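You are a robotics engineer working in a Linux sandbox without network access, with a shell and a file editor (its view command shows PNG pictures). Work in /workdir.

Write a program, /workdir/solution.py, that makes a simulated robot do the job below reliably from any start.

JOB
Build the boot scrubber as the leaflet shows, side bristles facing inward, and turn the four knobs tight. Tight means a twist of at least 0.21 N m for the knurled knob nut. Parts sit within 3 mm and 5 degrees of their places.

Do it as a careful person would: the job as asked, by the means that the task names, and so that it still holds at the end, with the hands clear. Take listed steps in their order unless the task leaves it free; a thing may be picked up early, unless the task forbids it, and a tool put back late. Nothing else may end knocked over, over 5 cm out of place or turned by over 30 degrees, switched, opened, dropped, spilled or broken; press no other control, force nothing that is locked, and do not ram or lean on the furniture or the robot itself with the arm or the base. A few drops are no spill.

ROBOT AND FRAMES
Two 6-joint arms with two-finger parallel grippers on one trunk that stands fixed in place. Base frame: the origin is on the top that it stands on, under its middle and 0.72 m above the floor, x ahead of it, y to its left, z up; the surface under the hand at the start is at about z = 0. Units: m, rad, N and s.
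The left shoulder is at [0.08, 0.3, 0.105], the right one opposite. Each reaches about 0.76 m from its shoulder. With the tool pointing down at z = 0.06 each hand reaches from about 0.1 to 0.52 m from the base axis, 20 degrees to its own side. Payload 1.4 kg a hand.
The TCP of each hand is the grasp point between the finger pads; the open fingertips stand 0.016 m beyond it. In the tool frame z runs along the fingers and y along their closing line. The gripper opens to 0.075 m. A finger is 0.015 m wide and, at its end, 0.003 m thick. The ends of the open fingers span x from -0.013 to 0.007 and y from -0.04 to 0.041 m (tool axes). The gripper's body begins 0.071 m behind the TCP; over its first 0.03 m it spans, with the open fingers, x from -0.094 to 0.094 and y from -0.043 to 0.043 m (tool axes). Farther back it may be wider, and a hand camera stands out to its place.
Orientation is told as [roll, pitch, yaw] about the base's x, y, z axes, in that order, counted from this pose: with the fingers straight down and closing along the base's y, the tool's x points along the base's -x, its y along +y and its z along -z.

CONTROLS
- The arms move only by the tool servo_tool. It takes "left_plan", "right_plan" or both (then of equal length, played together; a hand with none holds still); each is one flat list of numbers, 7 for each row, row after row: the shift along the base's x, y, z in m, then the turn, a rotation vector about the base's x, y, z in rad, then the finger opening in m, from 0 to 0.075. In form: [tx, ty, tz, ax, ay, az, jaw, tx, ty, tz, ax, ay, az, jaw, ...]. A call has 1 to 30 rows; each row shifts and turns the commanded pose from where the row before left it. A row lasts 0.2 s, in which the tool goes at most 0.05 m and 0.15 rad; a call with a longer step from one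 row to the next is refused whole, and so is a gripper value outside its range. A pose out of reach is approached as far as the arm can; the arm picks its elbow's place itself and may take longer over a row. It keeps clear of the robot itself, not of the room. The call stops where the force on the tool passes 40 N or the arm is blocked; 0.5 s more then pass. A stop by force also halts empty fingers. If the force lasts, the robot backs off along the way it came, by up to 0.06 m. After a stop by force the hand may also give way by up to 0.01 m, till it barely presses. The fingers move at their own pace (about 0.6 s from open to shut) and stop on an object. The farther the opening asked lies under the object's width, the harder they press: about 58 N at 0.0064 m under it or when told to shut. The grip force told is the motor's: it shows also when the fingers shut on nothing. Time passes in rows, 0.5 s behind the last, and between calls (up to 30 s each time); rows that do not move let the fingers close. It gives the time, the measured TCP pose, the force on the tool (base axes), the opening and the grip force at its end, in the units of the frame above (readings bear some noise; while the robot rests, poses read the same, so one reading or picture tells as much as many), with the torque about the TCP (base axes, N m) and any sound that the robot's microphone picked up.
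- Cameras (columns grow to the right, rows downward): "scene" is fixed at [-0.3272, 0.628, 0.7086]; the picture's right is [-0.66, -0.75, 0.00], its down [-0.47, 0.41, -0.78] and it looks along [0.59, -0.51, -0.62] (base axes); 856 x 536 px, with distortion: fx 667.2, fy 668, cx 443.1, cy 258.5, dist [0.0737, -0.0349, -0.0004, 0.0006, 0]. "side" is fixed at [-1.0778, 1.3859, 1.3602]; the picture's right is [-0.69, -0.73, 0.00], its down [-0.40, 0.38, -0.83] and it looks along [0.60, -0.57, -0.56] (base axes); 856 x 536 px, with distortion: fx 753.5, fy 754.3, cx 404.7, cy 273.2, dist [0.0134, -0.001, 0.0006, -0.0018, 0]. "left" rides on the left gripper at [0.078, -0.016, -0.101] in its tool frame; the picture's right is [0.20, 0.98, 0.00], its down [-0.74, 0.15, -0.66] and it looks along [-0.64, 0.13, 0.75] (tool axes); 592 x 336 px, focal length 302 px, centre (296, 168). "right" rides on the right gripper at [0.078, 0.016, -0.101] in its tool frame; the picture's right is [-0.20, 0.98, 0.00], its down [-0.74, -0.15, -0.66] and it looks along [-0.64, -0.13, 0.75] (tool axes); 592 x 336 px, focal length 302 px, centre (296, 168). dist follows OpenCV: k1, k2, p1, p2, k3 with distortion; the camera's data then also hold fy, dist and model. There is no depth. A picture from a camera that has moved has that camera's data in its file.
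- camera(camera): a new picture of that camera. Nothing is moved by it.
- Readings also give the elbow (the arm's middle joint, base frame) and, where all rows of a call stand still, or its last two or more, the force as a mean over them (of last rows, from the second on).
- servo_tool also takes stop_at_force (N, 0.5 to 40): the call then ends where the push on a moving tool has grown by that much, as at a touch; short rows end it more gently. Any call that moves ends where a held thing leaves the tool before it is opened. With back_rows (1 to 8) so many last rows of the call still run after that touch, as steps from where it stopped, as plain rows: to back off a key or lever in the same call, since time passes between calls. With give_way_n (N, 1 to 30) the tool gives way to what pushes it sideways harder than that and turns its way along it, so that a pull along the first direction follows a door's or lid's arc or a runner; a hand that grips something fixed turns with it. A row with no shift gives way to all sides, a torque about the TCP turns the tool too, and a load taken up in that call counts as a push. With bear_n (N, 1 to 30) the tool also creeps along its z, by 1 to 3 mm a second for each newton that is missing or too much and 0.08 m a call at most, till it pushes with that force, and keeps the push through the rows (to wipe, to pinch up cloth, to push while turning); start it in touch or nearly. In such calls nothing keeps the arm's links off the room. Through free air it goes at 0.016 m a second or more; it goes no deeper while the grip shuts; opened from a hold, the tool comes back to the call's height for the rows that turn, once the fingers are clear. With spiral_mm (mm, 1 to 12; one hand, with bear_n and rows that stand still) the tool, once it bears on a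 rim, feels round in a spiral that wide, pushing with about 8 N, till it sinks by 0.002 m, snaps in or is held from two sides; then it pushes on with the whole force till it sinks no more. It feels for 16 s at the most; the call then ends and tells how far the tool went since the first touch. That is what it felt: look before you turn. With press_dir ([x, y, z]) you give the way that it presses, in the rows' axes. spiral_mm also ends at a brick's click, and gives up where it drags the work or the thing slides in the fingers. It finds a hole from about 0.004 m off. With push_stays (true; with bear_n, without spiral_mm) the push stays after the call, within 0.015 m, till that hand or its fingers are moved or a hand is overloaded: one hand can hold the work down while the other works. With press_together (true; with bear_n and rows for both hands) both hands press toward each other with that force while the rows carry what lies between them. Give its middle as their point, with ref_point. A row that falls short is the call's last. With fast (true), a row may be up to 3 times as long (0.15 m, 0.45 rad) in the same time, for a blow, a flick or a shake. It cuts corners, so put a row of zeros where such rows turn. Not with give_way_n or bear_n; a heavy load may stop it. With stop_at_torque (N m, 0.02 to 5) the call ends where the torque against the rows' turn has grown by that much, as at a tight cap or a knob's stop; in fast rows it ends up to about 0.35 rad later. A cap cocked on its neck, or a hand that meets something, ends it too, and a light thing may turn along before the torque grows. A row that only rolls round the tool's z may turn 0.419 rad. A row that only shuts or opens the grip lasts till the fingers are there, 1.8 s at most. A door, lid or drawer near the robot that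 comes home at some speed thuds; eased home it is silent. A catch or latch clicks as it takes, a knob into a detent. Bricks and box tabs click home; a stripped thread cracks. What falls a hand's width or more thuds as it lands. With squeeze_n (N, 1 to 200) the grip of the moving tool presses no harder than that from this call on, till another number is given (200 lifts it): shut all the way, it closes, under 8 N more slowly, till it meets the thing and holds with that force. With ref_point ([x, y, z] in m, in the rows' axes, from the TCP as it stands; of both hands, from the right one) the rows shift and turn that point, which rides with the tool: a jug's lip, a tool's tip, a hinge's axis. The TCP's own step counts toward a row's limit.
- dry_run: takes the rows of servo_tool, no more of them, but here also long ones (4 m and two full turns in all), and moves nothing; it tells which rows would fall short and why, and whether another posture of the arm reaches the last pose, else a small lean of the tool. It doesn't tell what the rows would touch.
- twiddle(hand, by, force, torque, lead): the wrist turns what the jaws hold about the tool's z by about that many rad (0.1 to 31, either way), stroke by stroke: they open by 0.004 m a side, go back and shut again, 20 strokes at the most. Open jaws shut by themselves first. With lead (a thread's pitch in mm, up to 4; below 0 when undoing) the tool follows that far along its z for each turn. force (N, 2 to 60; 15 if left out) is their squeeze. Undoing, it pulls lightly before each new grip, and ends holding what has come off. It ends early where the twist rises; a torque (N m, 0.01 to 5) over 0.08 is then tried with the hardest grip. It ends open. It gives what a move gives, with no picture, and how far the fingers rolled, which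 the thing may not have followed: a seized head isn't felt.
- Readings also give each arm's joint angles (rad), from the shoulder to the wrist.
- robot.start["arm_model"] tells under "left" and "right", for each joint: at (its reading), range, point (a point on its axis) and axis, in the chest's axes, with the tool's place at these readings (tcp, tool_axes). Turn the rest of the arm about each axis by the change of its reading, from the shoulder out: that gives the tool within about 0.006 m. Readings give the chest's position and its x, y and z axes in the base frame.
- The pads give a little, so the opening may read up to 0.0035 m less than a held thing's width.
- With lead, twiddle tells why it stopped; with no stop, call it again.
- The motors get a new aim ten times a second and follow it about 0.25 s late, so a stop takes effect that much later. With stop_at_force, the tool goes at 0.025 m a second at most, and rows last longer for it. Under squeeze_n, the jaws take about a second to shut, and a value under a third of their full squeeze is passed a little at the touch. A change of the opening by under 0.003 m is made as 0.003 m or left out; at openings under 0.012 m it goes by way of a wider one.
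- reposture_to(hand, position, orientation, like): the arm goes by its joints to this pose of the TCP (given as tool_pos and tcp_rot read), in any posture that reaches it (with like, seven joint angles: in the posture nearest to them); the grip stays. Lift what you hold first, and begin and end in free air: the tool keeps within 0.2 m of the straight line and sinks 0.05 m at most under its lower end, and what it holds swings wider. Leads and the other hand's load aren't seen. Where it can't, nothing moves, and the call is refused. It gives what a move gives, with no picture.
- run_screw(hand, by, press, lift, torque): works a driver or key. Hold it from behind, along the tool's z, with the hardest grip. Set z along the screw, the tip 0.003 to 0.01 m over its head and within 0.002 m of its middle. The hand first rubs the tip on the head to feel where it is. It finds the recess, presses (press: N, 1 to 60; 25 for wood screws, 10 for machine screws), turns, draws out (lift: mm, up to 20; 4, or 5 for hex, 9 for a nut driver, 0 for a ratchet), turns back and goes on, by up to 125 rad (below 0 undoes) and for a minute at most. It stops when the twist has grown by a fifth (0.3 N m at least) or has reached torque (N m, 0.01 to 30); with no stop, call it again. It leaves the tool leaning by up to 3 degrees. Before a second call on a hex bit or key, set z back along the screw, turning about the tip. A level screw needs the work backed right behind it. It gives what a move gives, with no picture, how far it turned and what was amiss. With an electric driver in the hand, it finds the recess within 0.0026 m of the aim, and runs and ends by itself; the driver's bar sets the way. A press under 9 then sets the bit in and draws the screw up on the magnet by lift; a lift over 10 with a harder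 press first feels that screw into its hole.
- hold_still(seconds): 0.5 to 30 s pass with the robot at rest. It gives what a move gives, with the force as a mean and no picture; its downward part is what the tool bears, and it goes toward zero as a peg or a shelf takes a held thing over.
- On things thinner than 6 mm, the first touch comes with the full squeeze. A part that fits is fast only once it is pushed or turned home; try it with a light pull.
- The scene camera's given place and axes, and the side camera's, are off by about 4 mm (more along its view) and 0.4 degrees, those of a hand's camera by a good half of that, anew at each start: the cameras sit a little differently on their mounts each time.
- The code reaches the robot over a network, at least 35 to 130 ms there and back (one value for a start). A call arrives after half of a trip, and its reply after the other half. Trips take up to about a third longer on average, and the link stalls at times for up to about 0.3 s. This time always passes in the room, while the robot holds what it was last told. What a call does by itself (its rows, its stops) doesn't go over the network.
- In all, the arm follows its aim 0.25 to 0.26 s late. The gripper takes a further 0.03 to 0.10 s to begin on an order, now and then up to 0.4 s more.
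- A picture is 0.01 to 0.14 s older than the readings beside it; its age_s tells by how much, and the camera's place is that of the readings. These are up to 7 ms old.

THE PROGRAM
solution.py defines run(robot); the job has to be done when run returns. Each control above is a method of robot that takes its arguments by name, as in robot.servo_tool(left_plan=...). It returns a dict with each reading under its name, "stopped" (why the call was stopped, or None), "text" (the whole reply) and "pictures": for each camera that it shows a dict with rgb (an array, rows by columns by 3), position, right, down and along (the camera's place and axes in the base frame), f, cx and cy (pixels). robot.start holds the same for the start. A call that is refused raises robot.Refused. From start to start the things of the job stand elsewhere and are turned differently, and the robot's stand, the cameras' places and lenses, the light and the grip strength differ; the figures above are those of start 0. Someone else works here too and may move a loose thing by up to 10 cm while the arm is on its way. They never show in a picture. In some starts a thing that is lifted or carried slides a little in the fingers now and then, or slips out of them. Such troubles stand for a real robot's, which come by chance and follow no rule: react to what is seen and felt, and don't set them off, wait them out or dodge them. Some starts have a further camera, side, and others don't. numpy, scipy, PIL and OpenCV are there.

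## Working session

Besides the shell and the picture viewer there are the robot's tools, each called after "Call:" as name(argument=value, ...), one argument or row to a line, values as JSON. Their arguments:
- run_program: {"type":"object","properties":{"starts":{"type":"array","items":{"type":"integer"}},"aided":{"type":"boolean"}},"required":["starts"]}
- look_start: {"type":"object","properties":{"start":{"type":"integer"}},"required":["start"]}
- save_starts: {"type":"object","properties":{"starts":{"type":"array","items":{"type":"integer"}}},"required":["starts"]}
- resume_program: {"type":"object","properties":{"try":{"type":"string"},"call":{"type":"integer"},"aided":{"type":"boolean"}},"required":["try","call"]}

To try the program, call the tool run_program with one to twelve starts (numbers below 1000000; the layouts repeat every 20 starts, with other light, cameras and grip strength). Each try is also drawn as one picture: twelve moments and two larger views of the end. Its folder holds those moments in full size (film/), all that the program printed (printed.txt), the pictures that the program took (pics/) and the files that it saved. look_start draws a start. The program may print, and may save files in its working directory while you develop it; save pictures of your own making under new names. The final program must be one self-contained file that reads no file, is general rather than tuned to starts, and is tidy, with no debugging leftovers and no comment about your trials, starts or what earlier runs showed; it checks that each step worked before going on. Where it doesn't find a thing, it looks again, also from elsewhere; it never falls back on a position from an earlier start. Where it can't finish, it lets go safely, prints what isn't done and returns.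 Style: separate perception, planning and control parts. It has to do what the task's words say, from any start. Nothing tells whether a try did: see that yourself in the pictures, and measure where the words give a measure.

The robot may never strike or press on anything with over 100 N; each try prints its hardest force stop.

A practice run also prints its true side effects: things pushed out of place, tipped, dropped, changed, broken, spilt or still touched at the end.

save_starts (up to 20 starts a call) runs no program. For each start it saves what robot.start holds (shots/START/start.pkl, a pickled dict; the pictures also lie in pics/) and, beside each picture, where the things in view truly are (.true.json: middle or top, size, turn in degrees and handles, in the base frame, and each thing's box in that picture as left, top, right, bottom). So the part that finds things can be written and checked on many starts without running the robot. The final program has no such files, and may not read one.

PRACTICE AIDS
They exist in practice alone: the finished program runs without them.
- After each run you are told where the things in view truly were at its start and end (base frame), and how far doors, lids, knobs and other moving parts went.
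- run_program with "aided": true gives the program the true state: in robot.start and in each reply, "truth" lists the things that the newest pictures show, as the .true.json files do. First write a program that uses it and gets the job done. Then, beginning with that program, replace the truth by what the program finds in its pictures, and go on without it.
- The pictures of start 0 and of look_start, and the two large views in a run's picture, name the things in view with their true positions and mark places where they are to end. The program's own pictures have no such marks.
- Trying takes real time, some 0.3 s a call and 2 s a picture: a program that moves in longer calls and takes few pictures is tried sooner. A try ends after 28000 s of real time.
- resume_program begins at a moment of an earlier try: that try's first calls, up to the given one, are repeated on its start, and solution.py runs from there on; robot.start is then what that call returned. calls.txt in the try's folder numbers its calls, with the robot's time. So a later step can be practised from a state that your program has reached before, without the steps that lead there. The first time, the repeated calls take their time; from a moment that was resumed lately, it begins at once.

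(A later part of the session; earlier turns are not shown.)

```bash
cd /workdir; cat src/d_find.py src/d_kit.py
```

```text
# =============================================================================
# Perception: searching pictures for things
# =============================================================================

LIKELY, SURE = 0.13, 0.3        # merits of a find


def tint(hue, leeway, saturation):
    """A function that tells for each pixel of an HSV image how well it has this colour."""
    def likeness(image):
        miss = np.abs((image[..., 0] - hue + 180) % 360 - 180)
        return np.clip(2 - miss / leeway, 0, 1) * np.clip(3 * image[..., 1] / saturation - 2, 0, 1)
    return likeness


def grey(image):
    return np.clip(2 - image[..., 1] / 0.17, 0, 1)


def black(image):
    brightness = image[..., 2]
    return grey(image) * np.clip(3.2 - 3.2 * brightness / np.median(brightness[brightness > 1]), 0, 1)


GREEN, RED, BLUE, YELLOW = tint(135, 30, 0.35), tint(0, 13, 0.35), tint(219, 20, 0.35), tint(55, 10, 0.42)


def snap(view, shape, pose, reach, count):
    """Poses up to `reach` pixels off the given one in the picture that match its edges best."""
    line = outline(view, shape, pose)
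    if len(line.points) < 10:
        return []
    edges = edge_field(view.image, 1.5) * view.clear
    steps = np.arange(-reach, reach + 1, 3)
    shifts = np.stack(np.meshgrid(steps, steps), -1).reshape(-1, 1, 2)
    rolls, scores = [rotation(UP * angle) for angle in np.arange(-8, 9, 2) * DEG], []
    for roll in rolls:
        pixels = (line.pixels - view.centre) @ roll[:2, :2].T + view.centre + shifts
        wanted = line.weights * (line.normals @ roll[:2, :2].T @ [1, 1j]) ** 2
        scores.append(sample(edges.real, pixels) @ wanted.real + sample(edges.imag, pixels) @ wanted.imag)
    best, poses = np.max(scores, 0), []
    for _ in range(count):
        index = best.argmax()
        right, down = shifts[index, 0] / view.focal * 0.9
        motion = rotation([-down, right, 0]) @ rolls[np.argmax(scores, 0)[index]]
        poses.append(view.pose @ frame(axes=motion) @ inverse(view.pose) @ pose)
        best[np.abs(shifts - shifts[index]).max((1, 2)) < 13] = -np.inf
    return poses


class Chart:
    """Views laid over each other as if seen from above, to look for a shape at every place and heading."""

    CELL = 2 * MM
    STOREY = 4 * MM

    def __init__(self, views, area):
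        self.views = views
        self.size = [fft.next_fast_len(int(extent / self.CELL)) for extent in area[1] - area[0]]
        self.grid = area[0] + self.CELL * np.stack(np.meshgrid(*map(np.arange, self.size), indexing="ij"), -1)
        self.layers, self.spectra = {}, {}

    def layer(self, storey):
        """The edges and the colours (HSV) at one height."""
        if storey not in self.layers:
            points = np.dstack([self.grid, np.full(self.size, storey * self.STOREY)])
            edges, colours, total = 0, 0, 1e-3
            for view in self.views:
                pixels, rays = view.project(points), view.eye - points
                distance = np.linalg.norm(rays, axis=-1)
                weight = (sample(view.clear, pixels) * (rays[..., 2] / distance ** 2) ** 2).astype(np.float32)
                image = sample(view.image, pixels)
                edges = edges + weight * edge_field(image, 0.8)
                colours, total = colours + weight[..., None] * image, total + weight
            self.layers[storey] = edges / total, cv2.cvtColor(colours / total[..., None], cv2.COLOR_RGB2HSV)
        return self.layers[storey]

    def spectrum(self, storey, colour):
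        if (storey, colour) not in self.spectra:
            edges, colours = self.layer(storey)
            self.spectra[storey, colour] = fft.fft2(colour(colours) if colour else edges)
        return self.spectra[storey, colour]

    def match(self, points, values, colour=None):
        """For a stencil of values at points: how well it fits the edges, or a colour, when shifted to each place."""
        storeys = np.round(points[:, 2] / self.STOREY).astype(int)
        cells = np.round(points[:, :2] / self.CELL).astype(int) % self.size
        total = 0
        for storey in np.unique(storeys):
            stencil = np.zeros(self.size, np.complex64)
            np.add.at(stencil, tuple(cells[storeys == storey].T), values[storeys == storey])
            total = total + self.spectrum(storey, colour) * fft.fft2(stencil).conj()
        return fft.ifft2(total).real / np.abs(values).sum()

    def scores(self, shape, rest, headings, colour):
        """At each place the best score of the shape, lying as at `rest` but turned, and the heading that has it."""
        sky = carry(inverse(rest), 10 * UP)
        sharp = (shape.faces * shape.flanks).sum(1) < 0.8
        upward = np.maximum(shape.faces @ rest[2, :3], shape.flanks @ rest[2, :3]) > 0.1
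        outer = (shape.faces @ rest[2, :3] > 0) != (shape.flanks @ rest[2, :3] > 0)
        seen = ((sharp & upward) | outer) & ~shape.hides(sky, shape.points)
        rim, along = carry(rest, shape.points[seen]), shape.steps[seen] @ rest[:3, :3].T
        across = along[:, 0] - 1j * along[:, 1]
        across = across ** 2 / (np.abs(across) + 1e-9)
        top = carry(rest, shape.skin[~shape.hides(sky, shape.skin)])
        top[:, 2] = np.median(top[:, 2])
        best, which = np.full(self.size, -np.inf), np.zeros(self.size)
        for angle in headings:
            spin = turn(UP, angle)
            score = self.match(carry(spin, rim), across * np.exp(-2j * angle))
            score *= self.match(carry(spin, top), np.ones(len(top)), colour)
            which[score > best] = angle
            best = np.maximum(best, score)
        return best, which

    def peaks(self, shape, rest, headings, colour, count):
        """The best places, as (score, pose)."""
        if colour(self.layer(5)[1]).sum() < 20:
            return []
        best, which = self.scores(shape, rest, headings, colour)
        cells = np.argwhere(best >= cv2.dilate(best, np.ones((9, 9), np.uint8)))
        cells = sorted(map(tuple, cells), key=lambda cell: -best[cell])[:count]
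        return [(best[cell], level(*self.grid[cell], 0, which[cell]) @ rest) for cell in cells]


def settled(kind, pose):
    """A fitted pose of a loose part, put straight onto the bench or a board where it is near to that."""
    middle = carry(pose, kind.shape.middle)
    if kind.phases and abs(pose[2, 2]) < 0.9:
        pose = pose @ turn(UP, np.arctan2(-pose[2, 1], -pose[2, 0]))
    for symmetry, way in itertools.product(kind.symmetries, kind.rests[:2]):
        up = (pose @ symmetry)[:3, :3] @ way.pose[2, :3]
        if up[2] > np.cos((9 if kind.phases else 1.5) * DEG):
            pose = turn_about(middle, np.cross(up, UP)) @ pose
            height = carry(pose, kind.shape.corners)[:, 2].min()
            floor = BOARD_TOP * (height > BOARD_TOP / 2)
            return shift(z=floor - height) @ pose if abs(floor - height) < 5 * MM else pose
    return pose


def spot(kind, chart, bodies, count):
    """Fits of parts of a kind that stand clear of the bodies and of each other, the most convincing first."""
    fits, found = [], []
    for way in kind.rests:
        if not kind.phases and sum(fit.merit > SURE for fit in found) >= count:
            break
        candidates = [peak for floor in (0, BOARD_TOP)
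                      for peak in chart.peaks(kind.shape, shift(z=floor) @ way.pose, way.headings, kind.colour, 4 * count + 8)]
        tried = []
        for score, pose in sorted(candidates, key=lambda pair: -pair[0]):
            if score < 0.8 * LIKELY or len(tried) >= 2 * count + 4:
                break
            if not overlaps(kind.shape, pose, bodies) and sum(overlaps(kind.shape, pose, [body]) for body in tried) < 2:
                tried.append((kind.shape, pose))
                fit = fit_shape(kind.shape, pose, spread(4, 6), chart.views, bodies, widths=(4, 3, 2, 1.5, 1.3))
                sunk = -carry(fit.pose, kind.shape.corners)[:, 2].min() > 6 * MM
                fit.merit = 0 if sunk else score * fit.support
                fits.append(fit)
        found = []
        for fit in sorted(fits, key=lambda fit: -fit.merit):
            if not overlaps(kind.shape, fit.pose, [*bodies, *[(kind.shape, other.pose) for other in found]]):
                found.append(fit)
    return [fit for fit in found if fit.merit > LIKELY]


def locate(kind, pose, prior, views, bodies, tries=8):
    """The best fit of a part near a pose. It is tried from further starts till it is convincing."""
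    starts = np.random.default_rng(0).multivariate_normal(np.zeros(6), 2 * prior, tries) * (np.arange(tries) > 0)[:, None]
    best = Fit(pose, np.zeros((6, 6)), 0.0, 0.0)
    for start in starts:
        for phase in kind.phases or [0]:
            spin = turn(UP, phase)
            doubt = adjoint(spin).T @ prior @ adjoint(spin) + spread(0, (0, 0, 20 * (len(kind.phases) > 1)))
            fit = fit_shape(kind.shape, pose @ from_twist(start) @ spin, doubt, views, bodies, (6, 4, 3, 2, 1.3, 1), pose @ spin)
            best = max(best, fit, key=lambda fit: fit.support * fit.amount)
        if best.support > 0.7:
            break
    if kind.phases:
        best.pose = frame(best.pose[:3, 3], rotation(np.cross(pose[:3, 2], best.pose[:3, 2])) @ pose[:3, :3])
    return best


# =============================================================================
# The kit: how its parts lie, how they can be held, and where they go
# =============================================================================

@dataclass(eq=False)
class Grasp:
    pose: np.ndarray        # of the tool, in the part's frame
    width: float
    cost: float = 0.0
    precise: bool = True    # whether the part can be fitted when it is held so


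@dataclass(eq=False)
class Rest:
    """A way to lie on a level top."""
    pose: np.ndarray
    headings: np.ndarray    # those that look different
    leans: tuple = ()       # (axis, degrees) by which the part may be off when it is let go to lie so


@dataclass(eq=False)
class Kind:
    name: str
    shape: Shape
    colour: callable
    rests: list
    symmetries: np.ndarray
    grasps: list
    seats: list             # poses in the frame of the scrubber's base
    holes: np.ndarray       # where the studs enter
    phases: tuple = ()      # of a round part: turns about its axis to try in fits

    @property
    def entry(self):
        """The height at which the part first meets the scrubber."""
        return STUD_TOP * MM if len(self.holes) else RIB_TOP * MM


@dataclass(eq=False)
class Part:
    kind: Kind
    pose: np.ndarray
    fitted: bool = False
    staged: bool = False

    @property
    def body(self):
        return self.kind.shape, self.pose

    @property
    def middle(self):
        return carry(self.pose, self.kind.shape.middle)


def rest(shape, axis, degrees, period, step, leans=()):
    tipped = turn(axis, degrees * DEG)
    pose = frame(-np.r_[carry(tipped, shape.middle)[:2], carry(tipped, shape.corners)[:, 2].min()]) @ tipped
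    return Rest(pose, np.arange(0, period, step) * DEG, leans)


def toppled(kind, pose):
    """Where a part comes to lie that is let go at a pose in which it leans."""
    ups = np.array([(pose @ symmetry)[:3, :3] @ way.pose[2, :3] for way in kind.rests if way.leans for symmetry in kind.symmetries])
    up, corners = ups[ups[:, 2].argmax()], carry(pose, kind.shape.corners)
    pivot = corners[corners[:, 2] < corners[:, 2].min() + 1 * MM].mean(0)
    return turn_about(pivot, unit(np.cross(up, UP)) * np.arccos(min(up[2], 1))) @ pose


def grasps(point, depth, width, tilts, cost=0.0, roll=0, spin=0, precise=True):
    """Grasps with the fingertips `depth` beyond a point (mm), tilted about their closing line (degrees).

    Without roll and spin they come from above and close along y, with the camera towards -x.
    """
    centre = frame(np.multiply(point, MM)) @ turn(X_AXIS, roll * DEG) @ turn(UP, spin * DEG)
    return [Grasp(centre @ turn(Y_AXIS, -tilt * DEG) @ frame(axes=TOOL_DOWN) @ shift(z=depth * MM - FINGERTIP),
                  width * MM, cost + 0.4 * min(abs(tilt) / 45, 1) ** 2, precise) for tilt in tilts]


def spins(step):
    return np.array([turn(UP, angle * DEG) for angle in range(0, 360, step)])


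def on_studs(height):
    return [shift(x * MM, y * MM, height * MM) for x, y in STUDS]


def side_brush(name, colour, height):
    holds = [grasp for spin, sign in ((0, -1), (180, 1)) for x, cost in ((0, 0.4), (20, 0.1), (40, 0))
             for grasp in grasps((sign * x, 14, 20), 9, 52, LONG_TILTS, cost, spin=spin)]
    holds += [grasp for spin in (0, 180) for grasp in grasps((0, 14, 22), 6, 52, (0, 12, 25), 0.7, spin=spin)]
    return Kind(f"{name} side brush", SIDE_BRUSH, colour, [rest(SIDE_BRUSH, X_AXIS, 0, 360, 3, LEVEL)], spins(360), holds,
                [level(0, y * MM, height * MM, yaw) for y, yaw in ((-100, 0), (100, np.pi))],
                np.array([[-85, 0, 0], [85, 0, 0]]) * MM)


LONG_TILTS = (-25, -12, 0, 12, 22, 32, 40)
ROUND_TILTS = (-90, -65, -52, -45, -36, -25, -12, 0, 12, 25, 36, 45, 52, 65, 90)
LEVEL = ((X_AXIS, 0),)
NEARLY_LEVEL = (*LEVEL, (Y_AXIS, 9), (Y_AXIS, -9))

SOLE = Kind(
    "red sole brush", SOLE_BRUSH, RED, [rest(SOLE_BRUSH, X_AXIS, 0, 180, 3, LEVEL)], spins(180),
    [grasp for x, cost in ((-30, 0), (0, 0), (30, 0.4)) for grasp in grasps((x, 0, 29), 9, 31, LONG_TILTS, cost)],
    [shift(0, y * MM, 10 * MM) for y in (-50, 0, 50)], np.zeros((0, 3)))
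BAR = Kind(
    "scraper bar", SCRAPER_BAR, grey,
    [rest(SCRAPER_BAR, X_AXIS, 0, 180, 2, (*LEVEL, (X_AXIS, 42), (X_AXIS, 48))), rest(SCRAPER_BAR, X_AXIS, 113, 360, 3),
     rest(SCRAPER_BAR, X_AXIS, 22, 360, 3)], spins(180),
    [grasp for x, cost in ((-50, 0), (-28, 0.2), (0, 0.7)) for grasp in grasps((x, 0, 19), 8, 3, LONG_TILTS, cost)]
    + [grasp for spin in (0, 180) for grasp in grasps((0, 7, 1.7), 4, 3.4, (0,), 1, roll=-90, spin=spin, precise=False)],
    [level(x * MM, 0, 25 * MM, np.pi / 2) for x in (85, -85)], np.array([[-100, 0, 0], [100, 0, 0]]) * MM)
SPACER = Kind(
    "sleeve", SLEEVE, grey, [rest(SLEEVE, X_AXIS, 0, 1, 1, NEARLY_LEVEL), rest(SLEEVE, Y_AXIS, 90, 180, 15, LEVEL)],
    np.concatenate([spins(15), spins(15) @ turn_about(SLEEVE.middle, Y_AXIS * np.pi)]),
    grasps((0, 0, 14), 9, 20, ROUND_TILTS[3:-3]) + grasps((0, 0, 18), 6, 20, (-12, 0, 12), 0.5)
    + grasps((0, 0, 12), 4, 20, (-65, -52, -45, 45, 52, 65), 0.3)
    + [grasp for y in (4, 6.5) for grasp in grasps((0, y, 12), 4, 24, (0,), y / 8, roll=-90, precise=False)],
    on_studs(28), np.zeros((1, 3)), phases=(0,))
BLUE_SIDE, YELLOW_SIDE = side_brush("blue", BLUE, 52), side_brush("yellow", YELLOW, 84)
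NUT = Kind(
    "knob", KNOB, black,
    [rest(KNOB, X_AXIS, 0, 60, 15, NEARLY_LEVEL), rest(KNOB, Y_AXIS, 90, 360, 20, (*LEVEL, (Y_AXIS, 15), (Y_AXIS, -15))), rest(KNOB, Y_AXIS, 180, 60, 15),
     rest(KNOB, Y_AXIS, 65, 360, 20)], spins(15),
    grasps((0, 0, 20), 9, 32, ROUND_TILTS[3:-3]) + grasps((0, 0, 20), 5, 32, ROUND_TILTS, 0.4, precise=False)
    + grasps((0, 0, 4.5), 5, 18, (-142, -135, -128, 128, 135, 142, 180), 0.5, precise=False),
    on_studs(116), np.zeros((1, 3)), phases=(0, 20 * DEG, -20 * DEG))
KINDS = (SOLE, BAR, SPACER, BLUE_SIDE, YELLOW_SIDE, NUT)       # in the leaflet's order
```

```bash
cd /workdir; cat src/e_kin.py src/f_plan.py
```

```text
# =============================================================================
# Kinematics, and their calibration against the scrubber's base
# =============================================================================

JOINTS = [0, 1, 3, 4, 5, 6]


class Chain:
    """An arm as its readings tell it: a turntable, three pitch joints, a side swing and a roll."""

    def __init__(self, model, chest):
        self.rest = np.array(model["at"])[JOINTS]
        self.limits = np.array(model["range"])[JOINTS]
        self.points = np.array(model["point"])[JOINTS] + chest
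        self.axes = unit(np.array(model["axis"])[JOINTS])
        self.tool = frame(model["tcp"] + chest, Rotation.from_matrix(np.transpose(model["tool_axes"])).as_matrix())
        self.foot = self.points[0]
        self.flat = np.r_[0, self.rest[1:4], np.pi / 2, 0]
        self.flat_tool, points, self.flat_axes = self.forward(self.flat)
        wrist = points[5] + self.flat_axes[5] * ((points[4] - points[5]) @ self.flat_axes[5])
        self.wrist = carry(inverse(self.flat_tool), wrist)
        self.links = np.diff([p[0] + 1j * p[2] for p in (self.foot, *points[1:4], wrist)])

    def forward(self, joints):
        """The tool's pose, and a point on each joint's axis with that axis."""
        motion, points, axes = np.eye(4), [], []
        for point, axis, angle in zip(self.points, self.axes, joints - self.rest):
            points.append(carry(motion, point))
            axes.append(motion[:3, :3] @ axis)
            motion = motion @ turn_about(point, axis * angle)
        return motion @ self.tool, np.array(points), np.array(axes)

    def solve(self, poses):
        """Joint angles for tool poses (..., 4, 4), and how far the elbow is from being stretched."""
        side, along = poses[..., :3, 1], poses[..., :3, 2]
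        wrist = poses[..., :3, 3] + poses[..., :3, :3] @ self.wrist - self.foot
        bearing = np.arctan2(wrist[..., 1], wrist[..., 0])
        outward = np.stack([np.cos(bearing), np.sin(bearing), 0 * bearing], -1)
        across = np.cross(UP, outward)
        pointing = (along * outward).sum(-1) + 1j * along[..., 2]
        pitch = -np.angle(pointing / (self.flat_tool[0, 2] + 1j * self.flat_tool[2, 2]))
        base, upper, fore, last = self.links
        reach = np.hypot(wrist[..., 0], wrist[..., 1]) + 1j * wrist[..., 2] - base - last * np.exp(-1j * pitch)
        cosine = (abs(reach) ** 2 + abs(upper) ** 2 - abs(fore) ** 2) / (2 * abs(reach) * abs(upper))
        elbow = abs(upper) * np.exp(1j * (np.angle(reach) + np.arccos(np.clip(cosine, -1, 1))))
        first, second = -np.angle(elbow / upper), -np.angle((reach - elbow) / fore)
        swing = np.arcsin(np.clip((along * across).sum(-1), -1, 1))
        roll = np.arctan2((np.cross(across, side) * along).sum(-1), (across * side).sum(-1))
        signs = np.sign([self.flat_axes[0, 2], 1, 1, 1, self.flat_axes[4, 0], -self.flat_axes[5, 2]])
        joints = self.flat + signs * np.stack([bearing, first, second - first, pitch - second, swing, roll], -1)
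        return joints, (0.98 - np.abs(cosine)) * 5


class Calibration:
    """Tells true poses from read ones, and learns to from views of the scrubber's base.

    The unknowns are the joints' zero errors (6), the sag of the pitch joints (3),
    the seat of the arm's foot (6) and the seat of the camera (6).
    """

    MEAN = np.r_[np.zeros(6), np.array([0.06, 0.11, 0.1]) * DEG, np.zeros(12)]
    DEVIATION = np.sqrt(np.r_[np.square(np.array([1.5, 0.8, 1, 2.5, 2.5, 2.5, 0.04, 0.06, 0.15]) * DEG),
                              np.diag(spread((20, 20, 6), (0.5, 0.9, 0.1))), np.diag(spread((1.5, 1.5, 2.5), 0.25))])
    WEIGHTS = ((2, 10.0), (3, 8.0), (4, 5.0))      # N, at these joints
    HAND_WEIGHT = 9.0
    USUAL_TORQUES = np.array([6, 5, 0.5])
    PLAY = np.array([0.11, 0.04, 0.04, 0.05, 0.07, 0.08]) * DEG     # of the joints
    JITTER = spread(0.15, 0.03)                                     # of the camera's readings

    def __init__(self, chain):
        self.chain = chain
        self.forget()

    def forget(self):
        self.values, self.covariance = self.MEAN.copy(), np.diag(self.DEVIATION ** 2)
        self.sightings = []     # (joints, camera as read, base in the camera's frame, its covariance)

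    @property
    def seat(self):
        return frame(self.chain.foot) @ from_twist(self.values[9:15]) @ frame(-self.chain.foot)

    @property
    def yaw(self):
        """By how much the whole arm is turned against its readings."""
        return self.values[14] + self.values[0] * self.chain.axes[0, 2]

    def torques(self, joints):
        """The torques of gravity on the pitch joints."""
        tool, points, axes = self.chain.forward(joints)
        weights = [(points[j], j, weight) for j, weight in self.WEIGHTS]
        weights.append((tool[:3, 3] - 0.11 * tool[:3, 2], 5, self.HAND_WEIGHT))
        moments = [sum(weight * (place - points[j]) for place, at, weight in weights if at > j) for j in (1, 2, 3)]
        return (np.cross(moments, -UP) * axes[1:4]).sum(1)

    def errors(self, torques):
        return self.values[:6] + np.r_[0, self.values[6:9] * torques, 0, 0]

    def correction(self, joints):
        """The motion that takes the read pose of anything on the hand to its true pose."""
        true = self.chain.forward(joints + self.errors(self.torques(joints)))[0]
        return self.seat @ true @ inverse(self.chain.forward(joints)[0])

    def solve(self, poses):
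        """Rough joint readings that put the tool at true poses, and their room to the limits."""
        joints, stretch = self.chain.solve(inverse(self.seat) @ poses)
        joints = joints - self.errors(self.USUAL_TORQUES)
        limits = self.chain.limits
        return joints, np.minimum(np.minimum(joints - limits[:, 0], limits[:, 1] - joints).min(-1), stretch)

    def tool(self, joints):
        """The tool's rough true pose at these readings: the inverse of `solve`."""
        return self.seat @ self.chain.forward(joints + self.errors(self.USUAL_TORQUES))[0]

    def reading(self, pose):
        """What the tool's pose reads when it truly is at `pose`."""
        joints = self.chain.solve(inverse(self.seat) @ pose)[0]
        return self.chain.forward(joints - self.errors(self.torques(joints - self.values[:6])))[0]

    def camera(self, joints, read):
        return self.correction(joints) @ read @ from_twist(self.values[15:])

    def sensitivity(self, joints, camera, target):
        """How a thing at `target` seems to move, in its own frame, with the unknowns and by chance."""
        torques = self.torques(joints)
        _, points, axes = self.chain.forward(joints + self.errors(torques))
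        screws = adjoint(self.seat) @ np.c_[np.cross(points, axes), axes].T
        slopes = adjoint(inverse(target)) @ np.c_[screws, screws[:, 1:4] * torques,
                                                  adjoint(frame(self.chain.foot)), adjoint(camera)]
        play, lever = slopes[:, :6] * self.PLAY, slopes[:, 15:]
        return slopes, play @ play.T + lever @ self.JITTER @ lever.T

    def doubt(self, joints, camera, target):
        """Covariance of where a thing at `target` seems to be from this camera, in the thing's frame."""
        slopes, chance = self.sensitivity(joints, camera, target)
        return slopes @ self.covariance @ slopes.T + chance

    def record(self, joints, camera, fit):
        """Keeps a fit of the base to a view that was thought to be taken from `camera`."""
        read = inverse(self.correction(joints)) @ camera @ inverse(from_twist(self.values[15:]))
        self.sightings.append((joints, read, inverse(camera) @ fit.pose, np.linalg.inv(fit.information + np.eye(6))))

    def lesson(self, joints, camera, base):
        """How much a view of the base from this camera would tell about the unknowns."""
        slopes, chance = self.sensitivity(joints, camera, base)
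        noise = chance + spread(0.3, 0.08)
        return np.linalg.slogdet(slopes @ self.covariance @ slopes.T + noise)[1] - np.linalg.slogdet(noise)[1]

    def learn(self, base):
        """Fits the unknowns to the sightings of the base, which stands at `base`."""
        for _ in range(3):
            information = np.diag(self.DEVIATION ** -2.0)
            pull = information @ (self.MEAN - self.values)
            for joints, read, seen, covariance in self.sightings:
                camera = self.camera(joints, read)
                miss = to_twist(inverse(base) @ camera @ seen)
                slopes, chance = self.sensitivity(joints, camera, base)
                weight = np.linalg.inv(covariance + chance)
                if len(self.sightings) >= 6:
                    weight /= max(1.0, miss @ weight @ miss / 15)
                information += slopes.T @ weight @ slopes
                pull -= slopes.T @ weight @ miss
            self.covariance = np.linalg.inv(information)
            self.values = self.values + self.covariance @ pull


# =============================================================================
# Planning: free room, routes and places to look from
# =============================================================================

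class Terrain:
    """The heights of bodies over the bench. What is free stays free when it rises."""

    CELL = 2 * MM
    LOW, HIGH = np.array([-0.25, -0.75]), np.array([0.7, 0.75])
    MARGINS = np.array([0, 2, 4, 6, 10, 14, 20, 30]) * MM

    def __init__(self, bodies):
        self.size = np.round((self.HIGH - self.LOW) / self.CELL).astype(int)
        heights = np.full(self.size, -1, np.float32)
        for shape, pose in bodies:
            for solid in shape.bodies:
                cells = np.clip((carry(pose, solid.corners)[:, :2] - self.LOW) / self.CELL, 0, self.size - 1).astype(int)
                window = tuple(slice(low, high + 1) for low, high in zip(cells.min(0), cells.max(0)))
                x, y = (low + (index[..., None] + 0.5) * self.CELL for low, index in zip(self.LOW, np.ogrid[window]))
                a, b, c, d = (solid.planes @ inverse(pose)).T
                c = np.where(np.abs(c) < 1e-6, 1e-6, c)
                levels = -(a * x + b * y + d) / c
                top, bottom = levels[..., c > 0].min(-1), levels[..., c < 0].max(-1)
                heights[window] = np.maximum(heights[window], np.where(top > bottom, top, -1))
        kernels = itertools.cycle([cv2.getStructuringElement(kind, (3, 3)) for kind in (cv2.MORPH_RECT, cv2.MORPH_CROSS)])
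        self.maps = [heights]
        for width in np.diff(self.MARGINS):
            for _ in range(round(width / self.CELL)):
                heights = cv2.dilate(heights, next(kernels))
            self.maps.append(heights)
        self.maps = np.reshape(self.maps, (len(self.maps), -1))

    def room(self, poses, points):
        """For each pose: the least room, up to the widest margin, that the points it carries have."""
        rooms = np.full(len(poses), self.MARGINS[-1])
        for first in range(0, len(poses), 200):
            x, y, z = carry_all(poses[first:first + 200], points).transpose(1, 0, 2)
            rows, columns = (np.clip(((place - np.float32(low)) / self.CELL).astype(np.int32), 0, size - 1)
                             for place, low, size in zip((x, y), self.LOW, self.size))
            cells = rows * self.size[1] + columns
            near = np.nonzero(z - self.maps[-1][cells] < self.MARGINS[-1])
            spare = np.minimum(z[near] - self.maps[:, cells[near]], self.MARGINS[:, None]).max(0)
            np.minimum.at(rooms, first + near[0], spare)
        return rooms


def lowest(poses, points):
    return (poses[:, 2, :3] @ points.T).min(1) + poses[:, 2, 3]


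def drawn_back(tools, distance):
    """Tool poses moved as nearly upward as the plane of the pads allows."""
    closing, moved = tools[..., :3, 1], tools.copy()
    moved[..., :3, 3] += distance * unit(UP - closing[..., 2:] * closing)
    return moved


class Reach:
    """Where one arm can put its hand, and how it gets there."""

    PACE = np.array([0.12, 0.12, 0.12, 0.14, 0.14, 0.14])     # rad of each joint in a row
    CRUISING_HEIGHT = 0.045

    def __init__(self, calibration, mount):
        self.calibration, self.mount = calibration, mount
        self.body = np.vstack([PALM.skin[PALM.skin[:, 2] > -0.135], WRIST.bodies[0].skin(18 * MM), carry(mount, CAMERA.skin)])
        self.corners = np.vstack([PALM.corners, WRIST.corners, carry(mount, CAMERA.corners)])
        self.high = calibration.solve(shift(0.25, 0, 0.2) @ frame(calibration.chain.foot) @ turn(Y_AXIS, -25 * DEG)
                                      @ frame(axes=TOOL_DOWN))[0]
        self.random = np.random.default_rng(0)
        self.lookouts = self.scatter(50000)

    def hand(self, opening):
        """Points all over the hand, in the tool's frame."""
        return np.vstack([self.body, *[carry(pose, shape.skin) for shape, pose in fingers(np.eye(4), opening)]])

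    def scatter(self, count):
        """Those of so many random poses, well above the bench, that the tool reaches with ease."""
        bearing, radius, height, yaw, lean, towards = self.random.uniform(
            (-1.4, 0.12, 0.09, -np.pi, 0, -np.pi), (1.4, 0.52, 0.3, np.pi, 1.0, np.pi), (count, 6)).T
        poses = np.tile(np.eye(4), (count, 1, 1))
        leaning = Rotation.from_rotvec(lean[:, None] * np.c_[np.cos(towards), np.sin(towards), 0 * lean])
        poses[:, :3, :3] = (leaning * Rotation.from_rotvec(yaw[:, None] * UP)).as_matrix() @ TOOL_DOWN
        poses[:, :2, 3] = self.calibration.chain.foot[:2] + radius[:, None] * np.c_[np.cos(bearing), np.sin(bearing)]
        poses[:, 2, 3] = height
        return poses[(self.calibration.solve(poses)[1] > 0.25) & (lowest(poses, self.corners) > 0.1)]

    def effort(self, start, ends):
        """About how many rows it takes from one set of joint angles to others."""
        return np.abs((ends - start) / self.PACE).max(-1)

    def strain(self, tools, opening, terrain, floor=0.0, slack=4 * MM):
        """What it costs to have the hand at each pose: infinitely much where it can't be there."""
        tips = np.vstack([carry(pose, shape.corners) for shape, pose in fingers(np.eye(4), opening)])
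        able = np.flatnonzero((lowest(tools, tips) > floor) & (lowest(tools, self.corners) > floor + 6 * MM))
        ease = self.calibration.solve(tools[able])[1]
        able, ease, points = able[ease > 0.04], ease[ease > 0.04], self.hand(opening)
        room = terrain.room(tools[able], points[::7])
        close = (room > 0) & (room < terrain.MARGINS[-1])
        room[close] = terrain.room(tools[able[close]], points)
        costs = np.full(len(tools), np.inf)
        costs[able] = np.where(room > 1.5 * MM, 6 * np.exp(-room / slack) + 2 * np.exp(-ease / 0.07), np.inf)
        return costs + 2 * np.maximum(np.linalg.norm(tools[:, :2, 3] - self.calibration.chain.foot[:2], axis=1) - 0.35, 0)

    def hover(self, tool, least, most):
        """The tool drawn back from what it straddles by as much as it reaches with ease."""
        poses = np.array([drawn_back(tool, distance) for distance in np.linspace(most, least, 8)])
        return poses[np.argmax(np.minimum(self.calibration.solve(poses)[1], 0.15))]

    def route(self, start, goal, points, terrain, margin=0.02):
        """Tool poses that lead from joint angles to a pose, keeping the points on the hand clear; None if none do."""
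        end = self.calibration.solve(goal)[0]

        def raised(joints, share):
            return joints + share * (self.high - joints) * [0, 1, 1, 1, 1, 0]

        def rooms(path):
            poses = np.array([self.calibration.tool(joints) for joints in path])
            return poses, np.minimum(terrain.room(poses, points), lowest(poses, points) - self.CRUISING_HEIGHT)

        def length(stops):
            return sum(self.effort(a, b) + 0.01 * np.abs(b - a).sum() for a, b in zip(stops, stops[1:]))

        shares = (0, 0.25, 0.5, 1)
        options = [[start, raised(start, a), raised(end, b), end] for a in shares for b in shares]
        for first, second in self.calibration.solve(self.random.choice(self.lookouts, (60, 2)))[0]:
            options += [[start, first, end], [start, raised(start, 0.5), second, raised(end, 0.5), end]]
        at_ends = rooms([start, end])[1] - 0.003
        best, least_want = None, margin - 0.006
        for stops in sorted(options[:16], key=length) + sorted(options[16:], key=length):
            path = np.vstack([np.linspace(a, b, int(1.5 * self.effort(a, b)) + 2)[1:] for a, b in zip(stops, stops[1:])])
            poses, room = rooms(path)
            away = np.array([self.effort(start, path), self.effort(end, path)])
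            needed = np.minimum(margin, (at_ends[:, None] + 0.002 * away).min(0))
            want = (needed - room).max()
            if want < least_want and (room >= np.minimum(needed, 0.004)).all():
                best, least_want = [*poses[:-1], goal], want
            if least_want <= 0:
                break
        return best

    def sights(self, points, view):
        """How well each lookout shows each point, judged by a view of this hand with its fingers open."""
        cameras = np.linalg.inv(self.lookouts @ self.mount)
        x, y, depth = carry_all(cameras, points).transpose(1, 0, 2)
        pixels = view.centre + view.focal * np.stack([x, y], -1) / np.maximum(depth, 1e-3)[..., None]
        clear = cv2.erode(view.clear * 1, np.ones((21, 21)), borderValue=0)
        distance = np.sqrt(x ** 2 + y ** 2 + depth ** 2)
        steepness = ((self.lookouts @ self.mount)[:, 2, 3, None] - points[:, 2]) / distance
        return sample(clear, np.clip(pixels, -9, 999)) * np.clip(steepness * 2.5 - 1.1, 0, 1) * np.clip(1.9 - distance / 0.28, 0, 1)

    def best_lookouts(self, merits, terrain, margin, count=1):
        """The indices of the best lookouts that have room."""
        order = np.argsort(-merits)[:300]
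        return order[terrain.room(self.lookouts[order], self.hand(OPEN)) >= margin][:count]
```

```bash
cd /workdir; cat src/g_transfer.py src/h_arm.py
```

```text
# =============================================================================
# Planning: how a part gets from where it lies to its seat
# =============================================================================

TAKE_GAP, RELEASE_GAP = 6 * MM, 4 * MM      # between each open finger and the part
STAGE_EDGE = 0.155                          # the bench nearer than this is bare, and parts can be set down on it
STAGE_SPOTS = [(0.12, y) for y in (-0.15, -0.08, 0, 0.08, 0.15)] + [(x, y) for x in (0.045, 0.075) for y in (-0.125, 0.125)]
SLACK = 1.7 * MM                            # how far off a hand may be that holds a part on its seat
KNOB_OPENING = 0.044
FIRST_TURN = 90 * DEG                       # that a knob must get before it is let go


@dataclass
class Stop:
    """A hand at a part: the part's pose in the labelling that goes with the grasp, and the tool's."""
    cost: float
    pose: np.ndarray = None
    tool: np.ndarray = None
    seat: np.ndarray = None


class Transfer:
    """Finds the cheapest chain of grasps that brings a part to a seat, by way of the bare bench if need be."""

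    SET_DOWN_COST = 3.0
    DROPS = np.array([0, 10, 20, 30]) * MM      # that a part may slide down its studs by itself
    WOBBLES = (0, 12 * DEG, -12 * DEG)          # off the part's own axes, which the closing fingers put right

    def __init__(self, kind, seats, terrain, vacant):
        """`vacant` are places (x, y) on the boards from which big parts have been taken."""
        self.kind, self.seats, self.terrain, self.vacant = kind, np.array(seats), terrain, vacant
        self.stages, self.remaining, self.puts = [], None, {}

    def seating(self, reach, grasp):
        """The best way to fit the part when it is held so."""
        kind, best = self.kind, Stop(np.inf)
        if not grasp.precise:
            return best

        def strain(poses):
            return reach.strain(poses @ grasp.pose, grasp.width + 2 * RELEASE_GAP, self.terrain, slack=SLACK)

        poses = (self.seats[:, None] @ kind.symmetries).reshape(-1, 4, 4)
        above = kind.entry - self.seats[0, 2, 3]
        drops = [above] if kind is NUT else self.DROPS if len(kind.holes) else [0]
        path = [shift(z=above + (0.012 if len(kind.holes) else 0.05)) @ poses]
        if kind is NUT:
            path += [shift(z=above) @ poses @ turn(UP, -FIRST_TURN * share) for share in (0.5, 1)]
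        costs = np.max([strain(stage) for stage in path], 0)
        able = np.flatnonzero(np.isfinite(costs))
        for drop in drops if len(able) else ():
            raised = shift(z=drop) @ poses[able]
            totals = costs[able] + strain(raised) + 60 * (drop - drops[0])
            index = totals.argmin()
            if totals[index] < best.cost:
                seat = self.seats[able[index] // len(kind.symmetries)]
                best = Stop(totals[index], raised[index], raised[index] @ grasp.pose, seat)
        return best

    def takings(self, reach, grasp, poses, terrain, floor, wobbles=(0,)):
        """The costs (poses, ways) of taking a part at each pose, and for each way its labelling and tool pose.

        The poses must differ only in place and heading.
        """
        labels = np.tile(self.kind.symmetries, (len(wobbles), 1, 1))
        extra = 5 * np.abs(np.repeat(wobbles, len(self.kind.symmetries)))
        holds = np.concatenate([self.kind.symmetries @ grasp.pose @ turn_about(10 * MM * UP, X_AXIS * wobble)
                                for wobble in wobbles])
        _, closing, along, _ = (poses[0, 2] @ holds).T
        fair = (along < -0.6) & (np.abs(closing) < 0.5)
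        if not fair.any():
            return np.full((len(poses), 1), np.inf), None, None
        labels, holds, extra = labels[fair], holds[fair], extra[fair]
        tools = (poses[:, None] @ holds).reshape(-1, 4, 4)
        opening = grasp.width + 2 * TAKE_GAP
        costs = reach.strain(tools, opening, terrain, floor) + 2 * np.abs(tools[:, 2, 1])
        costs[reach.calibration.solve(drawn_back(tools, 0.045))[1] < 0.04] = np.inf
        return costs.reshape(len(poses), -1) + extra, labels, holds

    def taking(self, reach, grasp, part, terrain):
        """The best way to take a part with a grasp."""
        floor = max(lowest(part.pose[None], part.kind.shape.corners)[0] + 1 * MM,
                    BOARD_TOP - 1 * MM if part.middle[0] > STAGE_EDGE else 0)
        costs, labels, holds = self.takings(reach, grasp, part.pose[None], terrain, floor, self.WOBBLES)
        best = costs.argmin()
        if np.isinf(costs[0, best]):
            return Stop(np.inf)
        return Stop(costs[0, best] + grasp.cost, part.pose @ labels[best], part.pose @ holds[best])

    def lay_out_stages(self):
        """For each way to lie, on the bench and on the boards: the poses that have room."""
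        shape = self.kind.shape
        for way, (spots, floor) in itertools.product(self.kind.rests, ((STAGE_SPOTS, 0), (self.vacant, BOARD_TOP))):
            if way.leans and len(spots):
                yaws = [0] if self.kind.phases and way is self.kind.rests[0] else np.arange(0, 360, 22.5) * DEG
                poses = np.array([level(x, y, floor, yaw) @ way.pose for x, y in spots for yaw in yaws])
                bare = (carry_all(poses, shape.corners)[:, 0].max(1) < STAGE_EDGE) | (floor > 0)
                poses = poses[bare & (self.terrain.room(poses, shape.skin) > 15 * MM)]
                if len(poses):
                    self.stages.append((way, poses, floor))

    def puttings(self, reach, grasp):
        """The ways to set the part down when it is held so: its poses, the stages that they lead to, and their costs."""
        if (reach, grasp) not in self.puts:
            shape, first, found = self.kind.shape, 0, [(np.zeros((0, 4, 4)), np.zeros(0, int), np.zeros(0))]
            for way, poses, floor in self.stages:
                for axis, degrees in way.leans:
                    leans = self.kind.symmetries @ turn_about(shape.middle, axis * degrees * DEG)
                    _, closing, along, _ = (poses[0, 2] @ leans @ grasp.pose).T
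                    for lean in leans[(along < -0.6) & ((np.abs(closing) < 0.13) | (degrees > 30))]:
                        leaning = poses @ lean
                        leaning[:, 2, 3] += floor - lowest(leaning, shape.corners)
                        tools = leaning @ grasp.pose
                        costs = reach.strain(tools, grasp.width + 2 * RELEASE_GAP, self.terrain, floor + 1 * MM)
                        costs += abs(degrees) / 15 + 10 * np.maximum(0.11 - tools[:, 0, 3], 0)
                        costs[reach.calibration.solve(drawn_back(tools, 0.045))[1] < 0.04] = np.inf
                        found.append((leaning, first + np.arange(len(poses)), costs + self.SET_DOWN_COST))
                first += len(poses)
            self.puts[reach, grasp] = [np.concatenate(column) for column in zip(*found)]
        return self.puts[reach, grasp]

    def putting(self, reach, grasp):
        """The best way to set the part down, with all that is still to do then counted in."""
        poses, stages, costs = self.puttings(reach, grasp)
        if not len(poses):
            return Stop(np.inf)
        totals = costs + self.remaining[stages]
        best = totals.argmin()
        return Stop(totals[best], poses[best], poses[best] @ grasp.pose)

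    def rate_stages(self, seatings):
        """Works out what it costs to get the part from each stage to its seat, given the costs of seating it."""
        self.lay_out_stages()
        takes = {hold: np.concatenate([[], *[self.takings(*hold, poses, self.terrain, floor + 1 * MM)[0].min(1)
                                             for _, poses, floor in self.stages]]) + hold[1].cost for hold in seatings}
        onward = seatings
        for _ in range(4):
            self.remaining = np.min([takes[hold] + onward[hold] for hold in takes], 0)
            onward = {hold: min(cost, self.putting(*hold).cost) for hold, cost in seatings.items()}
        return onward

    def choose(self, reaches, parts, terrains):
        """The part to take next, with the reach, the grasp and the stop to take it by; None if there is no way."""
        seatings = {hold: self.seating(*hold).cost for hold in itertools.product(reaches, self.kind.grasps)}
        picks = [(part, *hold, self.taking(*hold, part, terrain))
                 for part, terrain in zip(parts, terrains) for hold in seatings]

        def best(onward):
            pick = min(picks, key=lambda pick: pick[3].cost + onward[pick[1:3]])
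            return pick, pick[3].cost + onward[pick[1:3]]

        pick, self.cost = best(seatings)
        if self.cost > self.SET_DOWN_COST + 0.5:
            pick, self.cost = best(self.rate_stages(seatings))
        return pick if np.isfinite(self.cost) else None

    def destination(self, reach, grasp):
        """Where to bring the part now that it is held so."""
        stop = self.seating(reach, grasp)
        return stop if self.remaining is None else min(stop, self.putting(reach, grasp), key=lambda stop: stop.cost)

    def nearest_stage(self, reach, grasp):
        """The easiest way to be rid of the part that leaves it where it can be taken again."""
        self.rate_stages({(reach, other): 0.0 for other in self.kind.grasps})
        return self.putting(reach, grasp)


@dataclass
class Stroke:
    """A clockwise turn of a knob by a hand that goes round with it."""
    reach: Reach
    grasp: Grasp
    first: float        # the knob's heading at the start
    angle: float


def longest_stroke(reaches, seat, terrain):
    """The best way to turn the knob above a seat."""
    step, best, merit = 7.5 * DEG, None, 0.0
    yaws = -np.arange(48) * step
    for reach, grasp in itertools.product(reaches, [grasp for grasp in NUT.grasps if grasp.precise]):
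        tools = np.array([level(*seat[:3, 3], yaw) for yaw in yaws]) @ grasp.pose
        able = np.max([reach.strain(shift(z=z) @ tools, KNOB_OPENING, terrain, slack=SLACK) for z in (0, 0.014)], 0) < 1.2
        for first in np.flatnonzero(able & ~np.roll(able, 1)):
            angle = (np.argmin(np.roll(able, -first)) - 1) * step
            if angle / (1 + 1.5 * grasp.cost) > merit:
                best, merit = Stroke(reach, grasp, yaws[first], angle), angle / (1 + 1.5 * grasp.cost)
    return best


# =============================================================================
# Control of one arm
# =============================================================================

class Setback(Exception):
    """A step didn't work, but may when it is tried anew."""


class Failure(Exception):
    """The job can't be finished."""


class Link:
    """The robot with its newest readings."""

    def __init__(self, robot):
        self.robot, self.readings = robot, robot.start

    def call(self, name, **arguments):
        self.readings = getattr(self.robot, name)(**arguments)
        return self.readings

    def picture(self, camera):
        return self.robot.camera(camera=camera)["pictures"][camera]


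class Arm:
    """Moves one tool through true poses and takes its camera's pictures."""

    ROWS_A_CALL = 30

    def __init__(self, link, side):
        self.link, self.side = link, side
        start = link.robot.start
        self.calibration = Calibration(Chain(start["arm_model"][side], np.array(start["chest position"])))
        self.mount = inverse(self.read_pose) @ camera_pose(start["pictures"][side])
        self.reach = Reach(self.calibration, self.mount)
        self.jaw = OPEN
        self.load, self.held = None, None       # the part in the fingers, and its pose in the tool's frame
        self.aim = self.read_pose       # where the tool would come to rest, as read, with nothing in its way

    def reading(self, name):
        return np.array(self.link.readings[f"{self.side}_{name}"])

    @property
    def joints(self):
        return self.reading("joint angles")[JOINTS]

    @property
    def read_pose(self):
        return frame(self.reading("tool_pos"), Rotation.from_euler("xyz", self.reading("tcp_rot")).as_matrix() @ TOOL_DOWN)

    @property
    def pose(self):
        return self.calibration.correction(self.joints) @ self.read_pose

    @property
    def opening(self):
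        return float(self.reading("opening"))

    def play(self, rows, **options):
        """Sends rows of (shift, turn, jaw), and tells why they were stopped, if they were."""
        for first in range(0, len(rows), self.ROWS_A_CALL):
            plan = [float(value) for row in rows[first:first + self.ROWS_A_CALL] for value in row]
            reply = self.link.call("servo_tool", **{f"{self.side}_plan": plan}, **options)
            if reply["stopped"] or "out of reach" in reply["text"]:
                return reply["stopped"] or "out of reach"
        return None

    def rows(self, poses, step=0.04, swing=0.13):
        """Rows that go through true poses, easing in and out."""
        path = [self.aim] + [self.calibration.reading(pose) for pose in poses]
        lengths = [np.max(np.divide(gap(a, b), (step, swing))) + 1e-6 for a, b in zip(path, path[1:])]
        marks = np.r_[0, np.cumsum(lengths)]
        for count in itertools.count(1):
            paces = np.minimum(np.minimum(np.arange(count) + 1, count - np.arange(count)) * 0.4, 1)
            if paces.sum() >= marks[-1]:
                break
        places = np.interp(np.cumsum(paces) / paces.sum() * marks[-1], marks, np.arange(len(marks)))
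        stops = path[:1] + [blend(path[int(p)], path[min(int(p) + 1, len(poses))], p % 1) for p in places]
        return [[*(b[:3, 3] - a[:3, 3]), *rotation_vector(b[:3, :3] @ a[:3, :3].T), self.jaw] for a, b in zip(stops, stops[1:])]

    def move(self, *poses, step=0.04, swing=0.13, rest=0, touching=False, **options):
        """Goes through true poses. With `touching`, something may hold the tool off the last one."""
        stop = self.play(self.rows(poses, step, swing) + [[0] * 6 + [self.jaw]] * rest, **options)
        self.aim = blend(self.calibration.reading(poses[-1]), self.read_pose, 1 if stop else 0 if touching else 0.7)
        return stop

    def go(self, *poses, **options):
        """A move that nothing should stop."""
        stop = self.move(*poses, **options)
        if stop:
            raise Setback(f"the {self.side} arm was stopped: {stop}")

    def travel(self, goal, terrain, margin=0.02):
        points = self.reach.hand(max(self.jaw, self.opening))
        if self.load:
            points = np.vstack([points, carry(self.held, self.load.kind.shape.skin)])
        path = self.reach.route(self.joints, goal, points, terrain, margin)
        note('travel', self.side, goal[:3, 3] / MM, path and len(path))  #DBG
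        if path is None:
            raise Setback(f"the {self.side} arm has no free way")
        self.go(*path)

    def settle(self, goal, **options):
        """Goes to a pose in free air, and makes good what the joints' friction leaves."""
        for _ in range(3):
            self.go(goal, **options)
            distance, angle = gap(self.pose, goal)
            if distance < 1 * MM and angle < 0.6 * DEG or distance > 6 * MM:
                break

    def grip(self, jaw, **options):
        self.jaw = float(np.clip(jaw, 0, OPEN))
        return self.play([[0] * 6 + [self.jaw]], **options)

    def look(self):
        picture = self.link.picture(self.side)
        tool = self.pose
        return View(picture, self.calibration.camera(self.joints, camera_pose(picture)),
                    [*fingers(tool, self.opening), (PALM, tool)])
```

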